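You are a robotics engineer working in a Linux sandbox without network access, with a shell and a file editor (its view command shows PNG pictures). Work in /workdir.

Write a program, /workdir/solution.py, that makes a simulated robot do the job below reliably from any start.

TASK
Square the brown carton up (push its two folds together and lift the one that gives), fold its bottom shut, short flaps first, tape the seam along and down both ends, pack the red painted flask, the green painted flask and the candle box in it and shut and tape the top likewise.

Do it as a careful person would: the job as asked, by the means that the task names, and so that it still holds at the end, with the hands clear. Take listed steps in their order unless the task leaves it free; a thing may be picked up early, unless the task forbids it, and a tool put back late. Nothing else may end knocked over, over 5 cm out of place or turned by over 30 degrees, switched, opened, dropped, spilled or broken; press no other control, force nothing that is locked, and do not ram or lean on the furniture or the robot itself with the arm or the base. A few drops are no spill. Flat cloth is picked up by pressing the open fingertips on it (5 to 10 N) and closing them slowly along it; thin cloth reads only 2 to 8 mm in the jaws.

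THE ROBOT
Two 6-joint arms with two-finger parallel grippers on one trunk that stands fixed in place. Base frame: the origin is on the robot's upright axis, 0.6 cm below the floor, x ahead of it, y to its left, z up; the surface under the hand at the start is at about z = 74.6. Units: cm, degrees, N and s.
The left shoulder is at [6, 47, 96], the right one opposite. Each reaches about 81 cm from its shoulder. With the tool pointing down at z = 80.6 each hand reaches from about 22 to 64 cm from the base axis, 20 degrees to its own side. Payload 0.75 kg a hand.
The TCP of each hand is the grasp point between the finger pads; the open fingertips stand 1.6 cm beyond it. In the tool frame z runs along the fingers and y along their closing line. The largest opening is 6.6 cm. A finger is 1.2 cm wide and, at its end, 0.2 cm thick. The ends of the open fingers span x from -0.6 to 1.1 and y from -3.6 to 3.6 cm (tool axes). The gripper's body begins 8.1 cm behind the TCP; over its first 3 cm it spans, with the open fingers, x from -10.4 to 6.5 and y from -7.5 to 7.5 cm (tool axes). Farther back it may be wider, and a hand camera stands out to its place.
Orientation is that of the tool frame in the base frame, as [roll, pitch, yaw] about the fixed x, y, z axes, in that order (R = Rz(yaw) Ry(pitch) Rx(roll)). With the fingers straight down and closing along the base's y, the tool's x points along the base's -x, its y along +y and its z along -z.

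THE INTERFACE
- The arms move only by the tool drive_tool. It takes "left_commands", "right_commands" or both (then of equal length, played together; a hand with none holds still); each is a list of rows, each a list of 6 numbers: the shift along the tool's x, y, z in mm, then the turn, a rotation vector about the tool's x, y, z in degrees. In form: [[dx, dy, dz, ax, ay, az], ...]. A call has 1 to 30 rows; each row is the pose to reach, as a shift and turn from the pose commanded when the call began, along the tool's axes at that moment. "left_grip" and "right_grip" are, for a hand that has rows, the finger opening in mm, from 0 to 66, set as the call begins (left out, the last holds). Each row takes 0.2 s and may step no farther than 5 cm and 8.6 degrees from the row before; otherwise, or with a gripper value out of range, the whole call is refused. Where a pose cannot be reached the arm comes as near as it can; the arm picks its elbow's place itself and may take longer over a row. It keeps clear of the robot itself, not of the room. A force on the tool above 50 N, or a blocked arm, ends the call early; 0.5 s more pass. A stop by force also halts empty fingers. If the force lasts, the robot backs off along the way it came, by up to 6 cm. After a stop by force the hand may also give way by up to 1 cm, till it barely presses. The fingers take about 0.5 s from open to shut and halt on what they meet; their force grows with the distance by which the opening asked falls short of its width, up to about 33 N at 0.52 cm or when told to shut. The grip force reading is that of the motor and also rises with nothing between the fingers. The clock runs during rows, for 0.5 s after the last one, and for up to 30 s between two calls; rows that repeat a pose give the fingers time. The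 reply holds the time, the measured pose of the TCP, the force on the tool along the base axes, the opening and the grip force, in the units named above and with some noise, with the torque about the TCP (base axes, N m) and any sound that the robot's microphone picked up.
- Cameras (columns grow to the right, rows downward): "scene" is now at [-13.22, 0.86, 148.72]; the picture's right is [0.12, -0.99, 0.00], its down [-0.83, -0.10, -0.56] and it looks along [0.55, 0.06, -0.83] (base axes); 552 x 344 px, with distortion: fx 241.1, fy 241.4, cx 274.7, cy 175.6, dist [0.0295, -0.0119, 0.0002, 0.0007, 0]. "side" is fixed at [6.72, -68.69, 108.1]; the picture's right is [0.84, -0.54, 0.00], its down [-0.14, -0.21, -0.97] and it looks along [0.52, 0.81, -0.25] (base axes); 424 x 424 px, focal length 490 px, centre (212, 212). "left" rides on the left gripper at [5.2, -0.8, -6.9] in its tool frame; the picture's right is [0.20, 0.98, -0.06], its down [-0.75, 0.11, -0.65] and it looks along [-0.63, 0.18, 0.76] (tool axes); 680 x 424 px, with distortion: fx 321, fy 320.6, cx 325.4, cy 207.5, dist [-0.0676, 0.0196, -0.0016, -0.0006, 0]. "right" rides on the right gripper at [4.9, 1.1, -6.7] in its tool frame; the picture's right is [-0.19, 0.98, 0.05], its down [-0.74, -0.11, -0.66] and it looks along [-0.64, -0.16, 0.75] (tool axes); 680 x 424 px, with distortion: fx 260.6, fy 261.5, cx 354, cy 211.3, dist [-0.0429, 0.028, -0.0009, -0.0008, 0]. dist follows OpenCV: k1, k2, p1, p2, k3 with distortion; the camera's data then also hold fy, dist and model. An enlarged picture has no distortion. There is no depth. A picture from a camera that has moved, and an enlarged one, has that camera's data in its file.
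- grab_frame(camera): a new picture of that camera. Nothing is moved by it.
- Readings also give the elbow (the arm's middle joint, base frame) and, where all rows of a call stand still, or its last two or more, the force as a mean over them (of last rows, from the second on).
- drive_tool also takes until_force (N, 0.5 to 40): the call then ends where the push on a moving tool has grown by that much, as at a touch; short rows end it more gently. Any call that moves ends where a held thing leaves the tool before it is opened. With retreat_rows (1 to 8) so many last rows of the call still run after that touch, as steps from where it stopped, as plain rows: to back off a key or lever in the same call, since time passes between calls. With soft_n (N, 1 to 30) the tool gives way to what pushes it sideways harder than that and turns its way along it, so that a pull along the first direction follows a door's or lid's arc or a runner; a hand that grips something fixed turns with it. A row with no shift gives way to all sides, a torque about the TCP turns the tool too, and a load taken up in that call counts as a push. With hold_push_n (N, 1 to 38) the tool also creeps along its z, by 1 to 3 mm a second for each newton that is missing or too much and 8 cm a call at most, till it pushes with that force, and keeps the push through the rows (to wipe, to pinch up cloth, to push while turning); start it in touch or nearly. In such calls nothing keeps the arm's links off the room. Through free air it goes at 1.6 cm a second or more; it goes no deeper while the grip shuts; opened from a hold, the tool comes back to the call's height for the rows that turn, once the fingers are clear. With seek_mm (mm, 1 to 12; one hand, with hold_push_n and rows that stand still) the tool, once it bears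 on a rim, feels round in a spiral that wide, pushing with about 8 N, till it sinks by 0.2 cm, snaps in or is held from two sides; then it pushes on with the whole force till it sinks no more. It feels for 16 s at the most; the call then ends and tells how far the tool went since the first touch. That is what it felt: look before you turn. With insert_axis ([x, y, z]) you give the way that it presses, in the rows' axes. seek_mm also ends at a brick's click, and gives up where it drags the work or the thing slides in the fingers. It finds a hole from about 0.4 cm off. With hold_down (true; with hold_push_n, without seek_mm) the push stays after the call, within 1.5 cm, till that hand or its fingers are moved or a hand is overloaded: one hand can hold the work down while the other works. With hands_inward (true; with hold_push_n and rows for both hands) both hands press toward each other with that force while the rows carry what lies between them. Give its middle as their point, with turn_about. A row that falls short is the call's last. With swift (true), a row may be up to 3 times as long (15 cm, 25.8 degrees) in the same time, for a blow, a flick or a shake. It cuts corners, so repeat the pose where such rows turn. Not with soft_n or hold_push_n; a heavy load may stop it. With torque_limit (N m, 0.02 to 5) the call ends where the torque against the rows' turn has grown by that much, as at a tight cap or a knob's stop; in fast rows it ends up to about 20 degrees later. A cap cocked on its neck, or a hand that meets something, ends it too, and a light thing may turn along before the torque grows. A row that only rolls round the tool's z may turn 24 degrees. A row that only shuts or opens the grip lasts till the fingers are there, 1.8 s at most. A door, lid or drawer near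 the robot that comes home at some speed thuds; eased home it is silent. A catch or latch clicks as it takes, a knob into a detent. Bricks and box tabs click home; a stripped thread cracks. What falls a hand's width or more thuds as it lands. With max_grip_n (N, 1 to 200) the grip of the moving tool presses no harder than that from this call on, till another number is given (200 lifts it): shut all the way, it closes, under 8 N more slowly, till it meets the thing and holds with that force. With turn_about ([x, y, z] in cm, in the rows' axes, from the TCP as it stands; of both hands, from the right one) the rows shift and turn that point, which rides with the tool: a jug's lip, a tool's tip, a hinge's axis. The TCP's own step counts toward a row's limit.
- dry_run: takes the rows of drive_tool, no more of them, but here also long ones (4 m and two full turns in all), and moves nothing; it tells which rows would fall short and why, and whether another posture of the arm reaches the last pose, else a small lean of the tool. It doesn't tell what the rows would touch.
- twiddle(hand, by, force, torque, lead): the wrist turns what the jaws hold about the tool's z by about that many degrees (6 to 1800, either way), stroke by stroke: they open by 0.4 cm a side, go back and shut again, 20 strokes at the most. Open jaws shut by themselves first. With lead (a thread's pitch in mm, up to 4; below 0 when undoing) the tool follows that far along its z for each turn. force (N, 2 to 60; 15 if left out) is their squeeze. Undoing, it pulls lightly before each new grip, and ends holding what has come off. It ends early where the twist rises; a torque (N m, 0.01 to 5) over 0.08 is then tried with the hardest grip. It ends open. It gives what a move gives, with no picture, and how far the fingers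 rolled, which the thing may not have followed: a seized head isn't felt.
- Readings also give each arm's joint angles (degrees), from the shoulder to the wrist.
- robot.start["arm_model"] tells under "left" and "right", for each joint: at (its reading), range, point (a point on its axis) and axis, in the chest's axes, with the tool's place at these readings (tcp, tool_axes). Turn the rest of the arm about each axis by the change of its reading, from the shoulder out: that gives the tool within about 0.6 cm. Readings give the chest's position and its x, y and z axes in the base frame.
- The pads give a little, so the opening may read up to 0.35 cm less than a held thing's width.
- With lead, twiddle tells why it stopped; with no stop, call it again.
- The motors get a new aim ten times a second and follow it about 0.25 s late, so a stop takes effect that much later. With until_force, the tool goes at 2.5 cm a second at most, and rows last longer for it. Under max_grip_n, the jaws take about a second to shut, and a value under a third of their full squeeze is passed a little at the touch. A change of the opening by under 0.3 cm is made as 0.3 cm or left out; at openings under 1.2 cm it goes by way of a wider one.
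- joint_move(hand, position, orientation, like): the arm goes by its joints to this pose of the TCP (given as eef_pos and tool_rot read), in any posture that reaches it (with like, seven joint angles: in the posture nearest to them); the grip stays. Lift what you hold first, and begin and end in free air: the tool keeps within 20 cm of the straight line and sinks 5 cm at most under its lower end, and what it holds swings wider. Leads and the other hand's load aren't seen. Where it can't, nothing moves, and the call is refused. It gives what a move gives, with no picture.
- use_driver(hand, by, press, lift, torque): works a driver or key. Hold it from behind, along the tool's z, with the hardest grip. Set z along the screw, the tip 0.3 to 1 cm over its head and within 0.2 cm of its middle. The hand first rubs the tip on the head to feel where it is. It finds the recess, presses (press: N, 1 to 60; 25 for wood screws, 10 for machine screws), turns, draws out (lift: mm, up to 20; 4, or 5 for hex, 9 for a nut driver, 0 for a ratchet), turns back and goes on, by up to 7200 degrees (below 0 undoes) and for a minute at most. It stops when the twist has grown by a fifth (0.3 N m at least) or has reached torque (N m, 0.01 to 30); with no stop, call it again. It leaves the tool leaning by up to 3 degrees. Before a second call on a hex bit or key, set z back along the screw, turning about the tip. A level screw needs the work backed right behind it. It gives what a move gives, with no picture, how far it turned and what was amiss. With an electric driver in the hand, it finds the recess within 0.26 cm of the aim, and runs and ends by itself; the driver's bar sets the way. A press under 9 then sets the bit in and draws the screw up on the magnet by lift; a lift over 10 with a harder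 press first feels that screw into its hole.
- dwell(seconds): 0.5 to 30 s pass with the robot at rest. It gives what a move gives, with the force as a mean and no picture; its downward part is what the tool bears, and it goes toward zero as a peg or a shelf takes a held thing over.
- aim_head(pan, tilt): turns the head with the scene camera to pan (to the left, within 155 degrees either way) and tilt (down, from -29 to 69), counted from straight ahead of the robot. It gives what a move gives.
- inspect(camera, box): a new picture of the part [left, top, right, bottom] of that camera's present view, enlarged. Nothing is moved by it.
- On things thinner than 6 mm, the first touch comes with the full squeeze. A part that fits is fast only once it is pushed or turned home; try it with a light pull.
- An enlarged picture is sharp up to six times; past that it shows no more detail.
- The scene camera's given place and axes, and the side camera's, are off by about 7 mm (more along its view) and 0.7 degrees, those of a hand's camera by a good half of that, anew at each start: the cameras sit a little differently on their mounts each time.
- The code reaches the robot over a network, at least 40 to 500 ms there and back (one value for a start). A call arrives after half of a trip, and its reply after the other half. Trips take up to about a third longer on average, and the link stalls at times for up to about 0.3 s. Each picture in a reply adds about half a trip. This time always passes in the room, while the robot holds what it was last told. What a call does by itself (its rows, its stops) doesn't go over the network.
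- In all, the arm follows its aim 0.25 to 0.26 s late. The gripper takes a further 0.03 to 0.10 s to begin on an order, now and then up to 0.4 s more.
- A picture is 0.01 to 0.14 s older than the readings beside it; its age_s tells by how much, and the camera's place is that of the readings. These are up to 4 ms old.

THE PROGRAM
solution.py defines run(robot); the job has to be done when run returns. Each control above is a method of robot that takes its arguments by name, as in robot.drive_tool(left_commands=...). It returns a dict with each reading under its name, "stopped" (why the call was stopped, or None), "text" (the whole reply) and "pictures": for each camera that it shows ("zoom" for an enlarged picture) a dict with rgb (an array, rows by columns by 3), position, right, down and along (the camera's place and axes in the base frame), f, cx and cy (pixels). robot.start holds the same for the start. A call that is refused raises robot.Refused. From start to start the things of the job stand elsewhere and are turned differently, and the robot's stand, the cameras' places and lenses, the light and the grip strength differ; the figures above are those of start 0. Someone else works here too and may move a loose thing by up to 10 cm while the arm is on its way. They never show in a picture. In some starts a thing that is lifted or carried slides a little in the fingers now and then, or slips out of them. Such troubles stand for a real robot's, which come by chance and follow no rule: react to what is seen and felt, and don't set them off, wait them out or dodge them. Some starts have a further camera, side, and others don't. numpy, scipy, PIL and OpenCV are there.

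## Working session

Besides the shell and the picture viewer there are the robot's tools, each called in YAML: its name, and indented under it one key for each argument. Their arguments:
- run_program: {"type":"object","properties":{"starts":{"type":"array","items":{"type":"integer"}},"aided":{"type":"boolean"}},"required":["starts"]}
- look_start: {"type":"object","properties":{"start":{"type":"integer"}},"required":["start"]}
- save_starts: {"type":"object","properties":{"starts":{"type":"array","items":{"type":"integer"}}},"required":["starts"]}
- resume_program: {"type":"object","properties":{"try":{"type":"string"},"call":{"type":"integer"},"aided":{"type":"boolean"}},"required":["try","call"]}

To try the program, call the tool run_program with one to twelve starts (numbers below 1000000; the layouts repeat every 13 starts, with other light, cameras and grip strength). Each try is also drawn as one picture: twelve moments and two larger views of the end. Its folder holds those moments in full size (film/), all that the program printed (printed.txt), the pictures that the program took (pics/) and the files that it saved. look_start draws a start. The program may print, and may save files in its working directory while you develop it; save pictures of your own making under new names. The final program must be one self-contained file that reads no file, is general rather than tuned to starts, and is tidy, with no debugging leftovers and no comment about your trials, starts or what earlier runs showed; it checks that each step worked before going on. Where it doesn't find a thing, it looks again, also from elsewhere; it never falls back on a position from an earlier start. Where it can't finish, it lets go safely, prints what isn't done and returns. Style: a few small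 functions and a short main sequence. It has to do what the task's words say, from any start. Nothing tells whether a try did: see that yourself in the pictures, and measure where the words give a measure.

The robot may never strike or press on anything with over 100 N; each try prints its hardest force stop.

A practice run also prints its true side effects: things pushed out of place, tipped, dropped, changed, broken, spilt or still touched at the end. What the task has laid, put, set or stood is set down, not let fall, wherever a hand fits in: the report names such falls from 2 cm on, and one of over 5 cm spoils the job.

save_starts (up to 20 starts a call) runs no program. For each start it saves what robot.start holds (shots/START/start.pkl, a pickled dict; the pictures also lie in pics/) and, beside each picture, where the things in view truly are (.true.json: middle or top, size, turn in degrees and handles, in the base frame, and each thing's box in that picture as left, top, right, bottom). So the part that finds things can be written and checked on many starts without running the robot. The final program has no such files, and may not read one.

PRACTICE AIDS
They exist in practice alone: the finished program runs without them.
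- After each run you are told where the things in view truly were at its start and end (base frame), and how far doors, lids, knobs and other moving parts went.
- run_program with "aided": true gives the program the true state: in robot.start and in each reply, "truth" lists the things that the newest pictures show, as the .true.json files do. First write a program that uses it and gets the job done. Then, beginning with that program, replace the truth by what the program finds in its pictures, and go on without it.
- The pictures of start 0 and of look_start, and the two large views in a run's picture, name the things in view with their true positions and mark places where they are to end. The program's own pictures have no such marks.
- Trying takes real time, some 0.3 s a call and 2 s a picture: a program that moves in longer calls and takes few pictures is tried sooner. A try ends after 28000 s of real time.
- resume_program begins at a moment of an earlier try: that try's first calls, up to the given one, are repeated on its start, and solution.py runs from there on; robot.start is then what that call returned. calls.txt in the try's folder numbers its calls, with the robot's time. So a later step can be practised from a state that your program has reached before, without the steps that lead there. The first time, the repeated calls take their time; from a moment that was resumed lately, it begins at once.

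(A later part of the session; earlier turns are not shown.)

```bash
cd /workdir && cat src/b_vision.py
```

```text
# ---------------------------------------------------------------- seeing

HALF = np.array([10.18, 7.68])  # the middle planes of the carton's walls
BOARD, FLAP, WALL = .36, 7.6, 9.1
ON_FLAPS, ON_BOTTOM = WALL + FLAP, WALL + BOARD / 2  # height of the upper creases over the table


def nudge(v):
    return pose(v[:3], turned(v[3:6]))


def spread(T):
    return np.r_[T[:3, 3], rotvec(T[:3, :3])]


def camera_pose(picture):
    return pose(picture["position"], np.c_[picture["right"], picture["down"], picture["along"]])


class View:
    """A picture, freed of distortion and colour cast, with the pose of its camera."""

    def __init__(self, picture, T):
        f, rgb = picture["f"], picture["rgb"]
        self.pose = T
        self.K = np.array([[f, 0, picture["cx"] - .5], [0, picture.get("fy") or f, picture["cy"] - .5], [0, 0, 1]])
        if picture.get("dist") is not None:
            rgb = cv2.undistort(rgb, self.K, np.array(picture["dist"], float))
        rgb = cv2.GaussianBlur(rgb.astype(np.float32), (0, 0), .8)
        self.rgb = rgb / np.median(rgb[rgb[..., 2] >= np.percentile(rgb[..., 2], 85)], axis=0)

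    def project(self, points):
        p = place(inv(self.pose), points) @ self.K.T
        return p[..., :2] / np.maximum(p[..., 2:], 1)


def sample(image, at):
    return map_coordinates(image, [at[..., 1], at[..., 0]], order=1, cval=np.nan)


def ramp(value, low, high):
    return np.clip((value - low) / (high - low), 0, 1)


def brown(view):
    """How much each pixel looks like card; nan where the dark robot hides the scene."""
    r, g, b = view.rgb.transpose(2, 0, 1)
    warm = (r - b) / (r + b + .08)
    robot = cv2.morphologyEx(np.uint8((r < .42) & (warm < .12)), cv2.MORPH_OPEN, np.ones((7, 7)))
    return np.where(cv2.dilate(robot, np.ones((7, 7))), np.nan, ramp(warm, .06, .2))


def block(x, y, z):
    return np.array(np.meshgrid(x, y, z), float).reshape(3, -1).T


def outline(view, parts, gap=5):
    """Points on the outline of some convex parts, as weights of their corners, and their outward normals."""
    uv = view.project(np.vstack(parts))
    ends = np.cumsum([0] + [len(part) for part in parts])
    hulls = [a + cv2.convexHull(np.float32(uv[a:b]), returnPoints=False).ravel() for a, b in zip(ends, ends[1:])]
    first, second = np.concatenate(hulls), np.concatenate([np.roll(hull, -1) for hull in hulls])
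    length = norm(uv[second] - uv[first], axis=1) + 1e-6
    normals = (uv[second] - uv[first]) @ [[0, -1], [1, 0]] / length[:, None]
    way = np.r_[0, np.cumsum(length.clip(0, 100 * gap))]
    k, side = np.modf(np.interp(np.arange(gap / 2, way[-1], gap), way, np.arange(len(way))))
    side, corners = side.astype(int), np.eye(len(uv))
    weights = corners[first[side]] * (1 - k[:, None]) + corners[second[side]] * k[:, None]
    free = np.ones(len(side), bool)
    for out in .2, 4:
        beyond = (weights @ uv + out * normals[side]) @ normals.T - (uv[first] * normals).sum(1)
        free &= np.maximum.reduceat(beyond, np.cumsum([0] + [len(h) for h in hulls[:-1]]), axis=1).min(1) > 0
    return weights[free], normals[side][free]


def search(shots, shapes, guess, reach, turns, step):
    """Pose on the table, near a guess, at which the shapes' outlines best divide their colours from the rest."""
    steps = np.arange(-reach, reach + .01, step)
    shifts, best = block(steps, steps, [0]), (-np.inf, guess)
    for a in turns:
        T, score = pose(guess[:3, 3], rot(Z, a) @ guess[:3, :3]), 1
        for (view, colour), parts in zip(shots, shapes):
            weights, normals = outline(view, [place(T, part) for part in parts], 8)
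            uv = view.project(weights @ place(T, np.vstack(parts)) + shifts[:, None])
            margin = .8 * step * view.K[0, 0] / norm(guess[:3, 3] - view.pose[:3, 3]) * normals
            contrast = np.nan_to_num(sample(colour, uv - margin) - sample(colour, uv + margin))
            score = score * np.maximum(contrast.mean(1), .01)
        if score.max() > best[0]:
            best = score.max(), shift(T, shifts[score.argmax()])
    return best[1]


def edges(view, colour, parts, width):
    """Outline points with an edge of the colour within some pixels, those edges, and how many points are in view."""
    weights, normals = outline(view, parts)
    uv, steps = view.project(weights @ np.vstack(parts)), np.linspace(-width, width, 33)
    lines = sample(colour, uv[:, None] + steps[:, None] * normals[:, None])
    drop = np.nan_to_num(-gaussian_filter1d(lines, 2, order=1, mode="nearest", truncate=2.5))
    drop *= 40 / width * np.hypot(width / 8, 1.2)
    peak = drop * (abs(np.arange(33) - drop.argmax(1)[:, None]) < 8)
    peak = np.maximum(peak - .7 * drop.max(1, keepdims=True), 0) + 1e-9
    found, shown = drop.max(1) > .2, max(np.isfinite(lines.sum(1)).sum(), .3 * len(lines), 1)
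    return weights[found], normals[found], (uv + (peak @ steps / peak.sum(1))[:, None] * normals)[found], shown


def refine(shots, model, x, scatter, widths, middle=None):
    """Parameters that lay a model's outlines on the edges in (view, colour) shots, and how well each then fits."""
    middle = x if middle is None else middle
    for width in widths:
        pairs = [(view, *edges(view, colour, parts, width)) for (view, colour), parts in zip(shots, model(x))]

        def misses(x):
            return [((view.project(weights @ np.vstack(parts)) - uv) * normals).sum(1)
                    for (view, weights, normals, uv, _), parts in zip(pairs, model(x))]

        for _ in range(3):
            trust = 1 / np.hypot(width / 4, np.concatenate(misses(x))) / 3
            x = least_squares(lambda x: np.r_[trust * np.concatenate(misses(x)), (x - middle) / scatter], x,
                              method="lm", max_nfev=len(x) + 2).x
    return x, np.array([(abs(miss) < 1.5).sum() / pair[-1] for miss, pair in zip(misses(x), pairs)])


def carton(shear=90, top=(0, 0, 0, 0), bottom=(0, 0, 0, 0)):
    """The panels of the carton about its middle: x runs along the long walls and y toward the top flaps."""
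    up, parts = 7.5 * np.array([cosd(shear), 0, sind(shear)]), []
    for i, (middle, turn) in enumerate(((-up, 0), (10 * X, shear), (up, 180), (-10 * X, 180 + shear))):
        half, height = (7.5, 4.2) if i % 2 else (10, WALL / 2)
        wall, board = pose(middle, rot(Y, -turn)) @ pose(-BOARD / 2 * Z), [-BOARD / 2, BOARD / 2]
        parts.append(place(wall, block([-half, half], [-height, height], board)))
        for end, angle in (1, top[i]), (-1, bottom[i]):
            flap = block([.3 - half, half - .3], [0, end * FLAP], board)
            parts.append(place(wall @ pose(end * height * Y, rot(X, end * angle)), flap))
    return np.array(parts)


def card(view):
    """Lit and shaded card alike against the pale table; finer than brown, but less choosy."""
    return 0 * brown(view) + view.rgb @ [2, 0, -3]


def red(view):
    return ramp(view.rgb @ [1, -2, 1] / (view.rgb[..., 0] + .1), .15, .55)


def green(view):
    return ramp(view.rgb @ [-1, 1, 0] / (view.rgb[..., 1] + .1), -.05, .25)


def yellow(view):
    return ramp(view.rgb @ [0, 1, -1] / (view.rgb[..., 1] + .1), .3, .55)


def light(view):
    return 1.5 * np.log(view.rgb[..., 1] + .1)


def white(view):
    return 2.5 * view.rgb[..., 0].clip(.7, 1.2)


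def ring(x, y, z, square=1.):
    """Corners of an oval across the x axis."""
    c = np.c_[cosd(np.arange(0, 360, 15)), sind(np.arange(0, 360, 15))]
    return np.c_[np.full(24, x), np.sign(c) * abs(c)**square * [y, z]]


def gun_shape():
    hub = ring(2.4, 3.72, 3.72)[:, ::-1] + [3.7, 1, 0]
    handle = np.vstack([ring(x, 1.05, 1.62, .3) for x in (-15, -2.35)]) + [0, -1.75, 0]
    return [(red, [hub]), (red, [handle])]


def flask_shape(paint, size=0.):
    body = np.vstack([ring(*r) for r in ((-1.1, 2.6, 1.45, .7), (2.2, 2.6, 1.45, .7), (3.2, 2.3, 1.3, .8), (4.1, 1, .9))])
    neck = np.vstack([ring(3.5, .85, .85), ring(5, .85, .85)])
    k = [1 + size, 1 + size, 1]
    return [(paint, [k * body, k * neck]), (light, [k * block([-6.1, -1.2], [-2.85, 2.85], [1.2])])]


def candles_shape(size=0.):
    k = [1 + size, 1 + size, 1]
    return [(colour, [k * block([-4.5, 4.5], [-2.25, y], [1.6])]) for colour, y in ((yellow, -1.27), (white, 2.25))]


def locate(view, shape, guess, reach, turn, sizes=(), scatter=(), step=.6):
    """Pose and sizes of a thing on the table and how well it fits; shape(*sizes) gives its (colour, parts)."""
    colours, parts = zip(*shape(*sizes))
    shots = [(view, colour(view)) for colour in colours]
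    found = search(shots, parts, guess, reach, range(-turn, turn + 1, 6), step)

    def at(x):
        return pose(found[:3, 3] + [x[0], x[1], 0], rot(Z, x[2]) @ found[:3, :3])

    def model(x):
        return [[place(at(x), part) for part in parts] for _, parts in shape(*x[3:])]

    x, share = refine(shots, model, np.r_[NONE, sizes], np.r_[2, 2, 8, scatter], (20 * step, 12 * step, 5, 3))
    return at(x), x[3:], share.min()


class Eyes:
    """The cameras, with what has been learnt about their mounts."""

    def __init__(self, arms):
        self.arms, self.robot = arms, arms.robot
        self.error = {camera: np.zeros(6) for camera in ("scene", *SIDE)}
        self.robot.aim_head(pan=0, tilt=52)
        self.wide = self.robot.grab_frame(camera="scene")["pictures"]["scene"]

    def scene(self, centre, radius):
        """Enlarged picture from the head of what lies around a point."""
        wide = View(self.wide, camera_pose(self.wide))
        size = np.array(wide.rgb.shape[1::-1])
        half = radius * wide.K[0, 0] / norm(centre - wide.pose[:3, 3]) * size / size[1]
        box = np.clip(wide.project(centre) + [-half, half], 0, size)
        picture = self.robot.inspect(camera="scene", box=[int(v) for v in box.ravel()])["pictures"]["zoom"]
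        return View(picture, wide.pose @ nudge(self.error["scene"]) @ inv(wide.pose) @ camera_pose(picture))

    def hand(self, hand):
        picture = self.robot.grab_frame(camera=hand)["pictures"][hand]
        mount = inv(forward(hand, self.arms.read(hand))) @ camera_pose(picture)
        return View(picture, self.arms.at(hand) @ mount @ nudge(self.error[hand]))

    def find(self, name, shape, guess, radius, turn=180, options=((),), scatter=()):
        """Pose and sizes of a thing within 15 cm of a guess, seen from the head or else from a hand."""
        hand, step = "left" if guess[1, 3] > 10 else "right", np.clip(radius / 16, .6, 1)
        for camera in "scene", "scene", hand:
            if camera == hand:
                self.arms.fly(**{hand: view_poses(hand, guess[:3, 3] + 4 * Z, 1)})
            view = self.hand(hand) if camera == hand else self.scene(guess[:3, 3], radius + 10)
            T, sizes, share = max((locate(view, shape, guess, 15, turn, sizes, scatter, step) for sizes in options),
                                  key=lambda fit: fit[2])
            if camera == hand:
                self.arms.park(hand)
            else:
                view = self.scene(place(T, np.vstack(shape(*sizes)[0][1])).mean(0), radius)
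                T, sizes, share = locate(view, shape, T, 0, 0, sizes, scatter, step)
            seen(name, view, shape, T, sizes, share)
            if share > .35:
                return T, sizes
        raise Failed(f"the {name} is not to be seen")

    def held(self, name, shape, hand, guess):
        """Pose in the tool frame of a pinched thing, which may have slid or swivelled between the pads."""
        view = self.scene((hand @ guess)[:3, 3], 20)

        def model(x):
            return [[place(hand @ nudge(x) @ guess, part) for part in parts] for _, parts in shape]

        x, share = refine([(view, colour(view)) for colour, _ in shape], model, np.zeros(6),
                          np.array([.8, .1, .8, .5, 8, .5]), (40, 24, 14, 8, 4, 3))
        seen(name + fm(x), view, lambda: shape, hand @ nudge(x) @ guess, (), share.min())
        if share.min() < .3:
            raise Failed(f"the {name} is not to be seen in the hand")
        return nudge(x) @ guess

    def calibrate(self, flat):
        """Learn the joint offsets and the cameras' errors from all-round pictures of the flat carton."""
        looks = [("scene", None, self.scene(flat[:3, 3], 18))]
        for hand in SIDE:
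            for T in view_poses(hand, flat[:3, 3], 10):
                self.arms.fly(**{hand: T}, step=4.)
                looks.append((hand, self.arms.read(hand), self.hand(hand)))
            self.arms.park(hand)
        parts, head = carton(2), camera_pose(self.wide)
        scatter = np.r_[3, 3, 3, .01, .01, 5, [.7] * 6, np.tile([.8, .4, .4, 2.5, 2.5, 2.5, .35, .35, .5, .35, .35, .35], 2)]

        def model(x):
            moved, scene, *hands = x.reshape(6, 6)
            for camera, q, view in looks:
                zero, mount = hands[:2] if camera == "left" else hands[2:]
                if camera == "scene":
                    true = head @ nudge(scene) @ inv(head) @ view.pose
                else:
                    true = forward(camera, q + zero) @ inv(forward(camera, q)) @ view.pose @ nudge(mount)
                yield place(view.pose @ inv(true) @ flat @ nudge(moved), parts)

        x = 0 * scatter
        for colour, widths in (brown, (64, 40, 24, 14, 8)), (card, (5, 3)):
            x, share = refine([(view, colour(view)) for *_, view in looks], model, x, scatter, widths, 0 * scatter)
        print('# cal', fm(np.sort(share)[:5]), 'dq', fm(x[12:18]), fm(x[24:30]))
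        if np.sort(share)[3] < .5 or share[0] < .5:
            raise Failed("the pictures of the flat carton do not agree")
        moved, self.error["scene"], left, self.error["left"], right, self.error["right"] = x.reshape(6, 6)
        for hand, zero in zip(SIDE, (left, right)):
            arm = self.arms.arm[hand]
            arm.zero, arm.goal = zero, arm.goal + zero
        return flat @ nudge(moved)


def view_poses(hand, centre, count, distance=34):
    """Some widely differing TCP poses from which a hand's camera sees a point."""
    own, poses = heading(SHOULDER[hand] - centre), []
    for side, zenith, roll in block(range(-60, 61, 20), [5, 20, 35, 50], range(-150, 151, 30)):
        R = rot(Z, own + side + 180) @ rot(Y, -zenith) @ DOWN @ rot(Z, roll)
        T = pose(centre - distance * R[:, 2], R @ rot(Y, 28)) @ pose([-5, 0, 7])
        q = inverse(hand, T)
        if leeway(hand, [T], False) > 16 and 50 < q[2] < 155 and T[2, 3] > centre[2] + 16 and T[0, 3] < centre[0] + 10:
            poses.append((q, T))
    chosen = [min(poses, key=lambda p: norm(p[0][[3, 5]]))]
    while len(chosen) < count:
        chosen.append(max(poses, key=lambda p: min(norm((p[0] - q) * [2, 2, 2, 1, 1.5, .7]) for q, _ in chosen)))
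    return [T for _, T in sorted(chosen, key=lambda p: p[0][5])]
```

```bash
cd /workdir && cat src/c_square.py src/c_steps.py
```

```text
# ---------------------------------------------------------------- squaring up

FLAT = .62  # the middle of the flat carton over the table


def lying(shear):
    """Middle of the carton in the frame that it had when flat, once it is opened by shear."""
    return pose([7.5 * (cosd(shear) - 1), 0, 7.5 * (sind(shear) - sind(2))])


def lying_shape(shear, up=0.):
    return [(brown, place(lying(shear), carton(shear)) + up * Z)]


def roomy_place(eyes, flat):
    """A pose near by for the flat carton, square to the robot and with room for the fingers at both folds."""
    view = eyes.scene(flat[:3, 3], 30)
    busy = np.float32(np.nan_to_num(brown(view)) + green(view) > .5)
    cv2.fillConvexPoly(busy, cv2.convexHull(np.int32(view.project(place(flat, 1.03 * np.vstack(carton(2)))))), 0)
    needs = np.vstack([block(np.linspace(-a, a, 50), np.linspace(-b, b, 12), [0]) for a, b in ((18, 12.5), (23.5, 5))])
    wish = np.array([np.clip(flat[0, 3] - 2, 40, 43), -11, flat[2, 3]])

    def at(change):
        return pose(wish + change * [1, 1, 0], rot(Z, change[2] - 90))

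    def cost(change):
        return np.nansum(sample(busy, view.project(place(at(change), needs)))) + norm(change / [2, 3, 8])**2

    return at(min(block(range(-1, 7), range(-8, 9), range(-15, 16, 5)), key=cost))


def slide_flat(arms, flat, goal):
    """Drag the flat carton over the table under the fingertips of both hands."""
    def hands(frame, up=0.):
        return tips(frame, [-13, -5, .25 + up], 40, 13), tips(frame, [12, -5, .4 + up], 120, 13)

    press = {"left": -5 * Z, "right": -4 * Z}
    arms.fly(*zip(hands(flat, 8), hands(goal)), left_grip=50, right_grip=50)
    arms.move(*hands(flat, 1))
    arms.move(*hands(flat), push=press, step=.5)
    arms.move(*zip(*(hands(blend(flat, goal, k)) for k in (.25, .5, .75, 1))), push=press, step=.7)
    dbg('slid')
    arms.move(*zip(hands(goal), hands(goal, 2)), step=.7)
    arms.move(*hands(goal, 10))
    arms.park(*SIDE)


def at_folds(flat, first, hook, a, gap=0., up=(0, 0)):
    """Both hands' poses with the carton opened from first to a; a right fingertip reaches by hook below its fold."""
    advance = (flat[1, 3] + 18) * (1 - max(cosd(a), 0) / cosd(first))
    frame = flat @ pose([advance - 17.5, 0, -FLAT])
    tilt, z, lean = np.interp(a, [45, 90], [25, 45]), np.interp(a, [55, 90], [.1, 2]), 12 + 3.5 * hook
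    stop = [z * cosd(a) - BOARD * sind(a) - .6 * cosd(tilt) - gap, 0, z + up[0]]
    fold = np.array([20 + 15 * cosd(a) + gap, 0, BOARD + 15 * sind(a) + up[1]])
    fold -= [hook * min(cosd(a) / sind(a) - .2, .25), 0, hook] + 3.3 * rot(Y, lean)[:, 0]
    return tips(frame, stop, 0, tilt), tips(frame, fold, 180, lean, 90)


def squeeze(arms, hands, angles, force, down=0., step=.4):
    """Push the folds together through some angles; gives how far apart they then are."""
    u = np.cross(hands(90)[0][:3, 1], Z)
    arms.move(*zip(*map(hands, angles)), push={"left": force * u, "right": -force * u - np.outer(down, Z)}, step=step)
    dbg(f'sq {angles[-1]:.0f} {force}')
    return norm(place(arms.at("left"), [-.6, 0, TIP]) - place(arms.at("right"), [0, -3.3, TIP]))


def reach_folds(arms, hands, a):
    arms.fly(*zip(hands(a, 1, (10 + a / 8, 10)), hands(90)), left_grip=50, right_grip=66)
    arms.move(*hands(a, 1, (2, 3)))
    arms.move(*zip(hands(a, 1), hands(a)), step=.5)


def crack_open(arms, flat, hook):
    """Push the folds of the flat carton together and lift the right one until the creases have given."""
    hands = partial(at_folds, flat, 2, hook)
    reach_folds(arms, hands, 2)
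    squeeze(arms, hands, [2], 7)
    flat_length = squeeze(arms, hands, [11], 7)
    squeeze(arms, hands, [11], 17)
    rest = 28 if squeeze(arms, hands, [28], 8) < flat_length - .55 else 2
    if rest > 2:
        squeeze(arms, hands, [40, 55, 70], 6, step=.7)
        squeeze(arms, hands, [55, 40], 1, step=.8)
    squeeze(arms, hands, [rest], 0)
    arms.move(*zip(hands(rest, 1.5), hands(rest, 1.5, (12, 12))), step=1.)
    arms.park(*SIDE)


def push_square(arms, flat, shear):
    """Push the opened carton on past square, by as much as the card springs back."""
    hands = partial(at_folds, flat, shear, 1.7)

    def right(angles, down, step):
        arms.move(right=[hands(a)[1] for a in angles], push={"right": -np.outer(down, Z + flat[:3, 0] / 5)}, step=step)

    reach_folds(arms, hands, shear)
    squeeze(arms, hands, np.linspace(shear, 95, 8), 6, [0, 0, 0, 0, 1, 3, 6, 12], .7)
    arms.move(left=hands(95, 1)[0], step=.7)
    arms.move(left=hands(95, 9, (16, 0))[0])
    arms.park("left")
    right([105, 115, 125, 135], [12, 11, 9, 8], .6)
    arms.robot.dwell(seconds=5)
    right([125, 115, 105, 95, 90], [2, 1, 0, 0, 0], .7)
    arms.move(right=[hands(90, 1, (0, z))[1] for z in (1, 6)], step=1.)
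    arms.park("right")

# ---------------------------------------------------------------- folding, carrying and packing

HOLD_DOWN = 18


def flap_axes(side, a):
    """Directions along a flap that is folded in by a, and out of its outer face."""
    return Z * cosd(a) - side * sind(a), side * cosd(a) + Z * sind(a)


def on_flap(side, a, r, off=BOARD / 2):
    """Point of the box frame r from a flap's crease and off its middle plane."""
    along, out = flap_axes(side, a)
    return np.r_[side[:2] * HALF, -.35 * abs(side[0])] + r * along + off * out


def fold_short_flaps(arms, box):
    """Both hands push the short flaps in; the right one's open fingers end up holding both."""
    def left(a, off=.6, up=0, r=6.2, aside=2):
        return tips(box, on_flap(X, a, r, off) + [0, aside, up], 180, 52)

    def right(a, off=BOARD / 2, up=0):
        p = on_flap(-X, a, 6.6, off) + [3.3, 2, up]
        return tips(box, p, -90, np.interp(p[2], [0, 7], [0, 14]))

    def forces(side, angles):
        return [-box[:3, :3] @ flap_axes(side, a)[1] * min(4, a / 5) for a in angles]

    arms.fly([left(0, 2.5, 7), left(95)], [right(0, 2.5, 4), right(90)], left_grip=0, right_grip=66)
    arms.move(left(0, 2.5), right(0, 2.5), step=1.)
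    A = [0, 12, 25, 38, 50]
    arms.move([left(a) for a in A], [right(a) for a in A], step=.5, push={"left": forces(X, A), "right": forces(-X, A)})
    dbg('short 50')
    A = [65, 80, 100]
    arms.move(left=[left(a) for a in A], step=.7, push={"left": forces(X, A)})
    arms.move(left=[left(70), left(40), left(40, r=5, aside=-1)], step=1.2)
    A = [60, 80, 95]
    arms.move(left=[left(a, r=5, aside=-1) for a in A], step=.7, push={"left": forces(X, A)})
    dbg('reseat')
    A = [65, 80, 90]
    arms.move(right=[right(a) for a in A], step=.7, push={"right": forces(-X, A)})
    dbg('short 90')
    arms.move(left=shift(left(95, up=3, r=5, aside=-1), 9 * box[:3, 0]), right=right(90), push={"right": -6 * Z}, step=1.2)


def brace(box, s, tilt, a=90, off=BOARD / 2):
    """Pose of the open left hand with one fingertip on the left flap and, once that is flat, one on its wall."""
    p = on_flap(-Y, a, 6.6 * cosd(tilt) - BOARD, off) + [s, -3.3 * cosd(tilt), -3.3 * sind(tilt)]
    return tips(box, p, 90, tilt, 90)


def straddle(box, s, up=0., a=90):
    """Pose of the open left hand with one fingertip on the left flap and, once that is flat, one on the right."""
    return tips(box, on_flap(-Y, a, HALF[1] - 3.3 + (90 - a) / 30) + [s, 3.3, up], 180, 12)


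def pinch(box, a, s=6.5, slant=60):
    """Pose of the left hand holding the left flap, leaning toward the near end."""
    along, out = flap_axes(-Y, a)
    z = -X * sind(slant) - along * cosd(slant)
    return box @ pose(on_flap(-Y, a, 5.8, 0) + s * X, np.c_[np.cross(out, z), out, z])


def take_flap(arms, hand, way, approach=None):
    """Pinch a flap at the first of some poses."""
    approach = approach or [way[0] @ pose(-8 * Z)]
    arms.fly(**{hand: approach + way, hand + "_grip": 45})
    arms.move(**{hand: approach + way[:1]}, step=1.)
    arms.grip(hand, 0)
    if not .12 < arms.opening(hand) < .8:
        raise Failed("the fingers missed the flap")


def leave_flap(arms, hand):
    arms.grip(hand, 30)
    arms.move(**{hand: arms.goal(hand) @ pose(-8 * Z)})


def fold_long_flaps(arms, box, splay=15):
    """The left hand folds its flap over the held short ones, the right hand the other; the left one holds both."""
    def left(*angle):
        return brace(box, 7, 42, *angle)

    def right(a, away=0):
        return tips(box, on_flap(Y, a, 6.4 - abs(a) / 45, .6) + [2, away, 0], -80, 55)

    R = box[:3, :3]
    take_flap(arms, "left", [pinch(box, 0), pinch(box, 62)])
    A = [15, 30, 45, 62]
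    arms.move(left=[pinch(box, a) for a in A], push={"left": [-4 * R @ sum(flap_axes(-Y, a)) for a in A]}, step=.7)
    dbg('long 1')
    arms.move(left=pinch(box, 36), step=.7)
    leave_flap(arms, "left")
    arms.fly(left=[shift(left(15, 2), 7 * R[:, 0]), left(90)], left_grip=66)
    arms.move(left=left(15, 2))
    A = [30, 45, 60, 75, 90]
    arms.move(left=[left(a) for a in A], push={"left": [(30 - a) / 8 * R @ flap_axes(-Y, a)[1] for a in A]}, step=.7)
    arms.move(left=left(90), push={"left": -12 * Z}, step=.7)
    dbg('long 1 flat')
    arms.move(right=tips(box, [-3, 2, 10], -90, 20))
    outside = right(-splay, splay / 17)
    arms.fly(right=[shift(outside, (4 + splay / 10) * Z), outside, right(90)], right_grip=0, point=TIP * Z)
    arms.move(right=[outside, right(-splay)])
    A = np.linspace(-splay, 90, 15)
    push = np.array([-np.clip((a + splay / 2) / 7, 0, 6) * R @ flap_axes(Y, a)[1] for a in A])
    arms.move(left(90), [right(a) for a in A], step=.6, push={"left": -push * [1, 1, 0] - 12 * Z, "right": push})
    arms.move(right=right(90), push={"right": -10 * Z})
    dbg('both flat')
    arms.move(left=[left(a) for a in (90, 70, 50, 30)] + [shift(left(30), 4 * Z)], step=1.)
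    arms.fly(left=[straddle(box, 7, 3, 25), straddle(box, 7)], step=1.5, point=TIP * Z)
    dbg('over')
    A = [25, 45, 60, 75, 90]
    arms.move(left=[straddle(box, 7, 0, a) for a in A], push={"left": [(25 - a) / 10 * Z for a in A]}, step=.7)
    arms.move(left=straddle(box, 7), push={"left": -HOLD_DOWN * Z})
    dbg('straddle')
    arms.move(right=shift(right(90), R @ [-4, 9, 7]), step=1.2)


def hold_down(arms, T):
    arms.fly(left=[shift(T, 5 * Z), T], left_grip=66)
    arms.move(left=[T, T], push={"left": [NONE, -HOLD_DOWN * Z]}, step=.8)


def lift_left(arms, box):
    arms.move(left=[shift(arms.goal("left"), box[:3, :3] @ d) for d in (NONE, 2 * Z, [2, -2, 6])], step=1.2)
    arms.park("left")


def carry_box(arms, start, end, first, last):
    """Take the box between the hands from one place to another, rolling it about the left fingertip on the way."""
    def hands(frame, a, gaps=(0, 0), up=(0, 0)):
        left, right = (shift(frame, z * Z) for z in up)
        return (tips(left, -(HALF[1] + BOARD + gaps[0]) * Y, 98, 75),
                tips(right @ pose(R=rot(Y, -a)), [0, HALF[1] + BOARD + gaps[1], 1.5], -90, 75 + a / 6, 208))

    def carry(way, step, grip=.88):
        squeeze = grip * np.array([place(right, TIP * Z) - place(left, TIP * Z) for left, right in way])
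        arms.move(*zip(*way), step=step, turn=4., push={"left": squeeze, "right": -squeeze})

    lift = (7 if first != last else .5) * Z
    way = [hands(shift(blend(start, end, k), lift), first + k * (last - first)) for k in np.linspace(0, 1, 19)]
    way = [hands(start, first), *way, hands(end, last)]
    arms.fly(*zip(hands(start, first, (6, 9), (17, 17)), *way), left_grip=0, right_grip=66)
    arms.move(*zip(hands(start, first, (3, 8), (3, 3)), hands(start, first, (2, 2))))
    arms.move(*way[0], step=.7)
    carry(way[:1], .5)
    carry(way[1:2], .8)
    dbg('lift')
    carry(way[2:-1], 1.)
    carry(way[-1:], .6)
    dbg('down')
    carry(way[-1:], .4, 0)
    arms.move(*hands(end, last, (2, 2)), step=.7)
    arms.move(*zip(hands(end, last, (3, 8), (3, 3)), hands(end, last, (7, 9), (17, 17))))
    arms.park(*SIDE)


def stand_up(arms, tube, spot):
    """Pinch the upper bottom flap of the lying tube and stand the tube at the spot, bottom up."""
    grip = pose([3, -8.3, HALF[1]], rot(Z, 20) @ np.c_[X, -Z, Y])
    end = spot @ pose((ON_FLAPS - WALL / 2) * Z, rot(X, -90))
    yaw = wrap(heading(spot[:3, 0]) - heading(tube[:3, 0]))
    a, b = tube[:3, 3] + 8 * Z, end[:3, 3] + 3 * Z
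    way = [tube] + [pose(a + k * (b - a), rot(Z, k * yaw) @ tube[:3, :3] @ rot(X, -90 * min(1, 1.5 * k)))
                    for k in np.linspace(0, 1, 13)] + [end]
    approach = [shift(tube @ grip @ pose(-back * Z, rot(X, -dip)), up * Z) for back, dip, up in ((8, 28, 10), (8, 28, 0), (3, 22, 0))]
    roll = max((pose(R=rot(Z, a)) for a in (0, 180)), key=lambda roll: best_leeway("right", [T @ grip @ roll for T in way]))
    way = [T @ grip @ roll for T in way]
    take_flap(arms, "right", way, [T @ roll for T in approach])
    arms.move(right=way[1], step=1.)
    arms.move(right=way[2:-1])
    arms.move(right=shift(way[-1], .1 * Z), step=.6)
    dbg('stood')
    arms.grip("right", 25)
    arms.move(right=shift(way[-1], 8 * Z))
    arms.park("right")


def splay_flap(arms, box):
    """Bend the right flap outward, to make room for the hand that packs."""
    def right(a, off=-.6, up=0):
        return tips(box, on_flap(Y, a, 5.8, off) + [3, 0, up], -90, 0, 90)

    hold = pinch(box, 0, 3, 30)
    take_flap(arms, "left", [hold])
    arms.fly(right=[right(0, -3, 5), right(-95)], right_grip=0)
    arms.move(right=right(0, -3), step=1.)
    A = np.linspace(0, -100, 10)
    push = np.array([min(5, -a / 5) * box[:3, :3] @ flap_axes(Y, a)[1] for a in A])
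    arms.move(hold, [right(a) for a in A], step=.6, push={"left": -push * [1, 1, 0] - 5 * Z, "right": push})
    dbg('splayed')
    arms.move(hold, [right(-70), right(-40), right(-40, up=6)], step=.8)
    leave_flap(arms, "left")
    arms.park(*SIDE)


def hold_item(item, down=0., roll=0):
    """TCP pose for an item; the hand may be rolled about the fingertip on the item's left."""
    side = pose(3.3 * Y + (1.6 - down) * Z)
    return item @ side @ pose(R=rot(X, -roll)) @ inv(side) @ tips(np.eye(4), [1.4, 0, 1.6 - down], 0, 10)


def pick_item(arms, item, width):
    """One finger comes down beside the item and nudges it, so that the other just clears it."""
    item = max((item @ pose(R=rot(Z, a)) for a in (0, 180)), key=lambda T: best_leeway("left", [hold_item(T)]))
    slack = 3.3 - width / 2
    nudge, roll = (.7, 18) if slack < .8 else (0, 0)
    first, last = (item @ pose(y * Y) for y in ((nudge - slack, -nudge - slack) if roll else (0, 0)))
    arms.fly(left=[hold_item(first, -6, roll), hold_item(last)], left_grip=66)
    arms.move(left=hold_item(first, -1.5, roll))
    arms.move(left=[hold_item(first, 1.2, roll), hold_item(last, 1.2, roll)], step=.5)
    dbg('nudged')
    arms.move(left=[hold_item(last, 1.2), hold_item(last, 2.2)], step=.5, turn=3.)
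    arms.grip("left", 0)
    arms.arm["left"].load = 2.
    arms.move(left=hold_item(last, -3), step=.8)
    dbg(f'lifted {arms.opening("left")} {inhand()}')


def put_item(arms, box, s, z, roll):
    """Lower the held item crosswise into the box, rolled so that the hand keeps off the end flaps."""
    def at(s, z, roll, aside=0.):
        height = z + 1.6 * cosd(roll) + 2.3 * sind(roll) - ON_BOTTOM + 2 * BOARD
        return hold_item(box @ pose([s, aside, height], rot(Y, roll) @ rot(Z, 90)), 2.2)

    way = [at(-3.5, 20.5, 46, 1.2), at(-3, 9.5, 30, 1.2), at(-3, 8, 28), at(s, 4.3, roll), at(s, z, roll)]
    arms.fly(left=[shift(way[0], [2, 24, 0])] + way, step=2.)
    arms.move(left=way[0])
    dbg(f'above {inhand()}')
    arms.move(left=way[1:3], step=1., turn=3.)
    dbg('half in')
    arms.move(left=way[3:], step=.7, turn=3.)
    dbg('down')
    arms.arm["left"].load = 0.
    arms.grip("left", min(66, 10 * arms.opening("left") + 9))
    arms.move(left=way[-1] @ pose(-3.2 * Z), step=.7)
    arms.move(left=way[2::-1])
    dbg('out')
```

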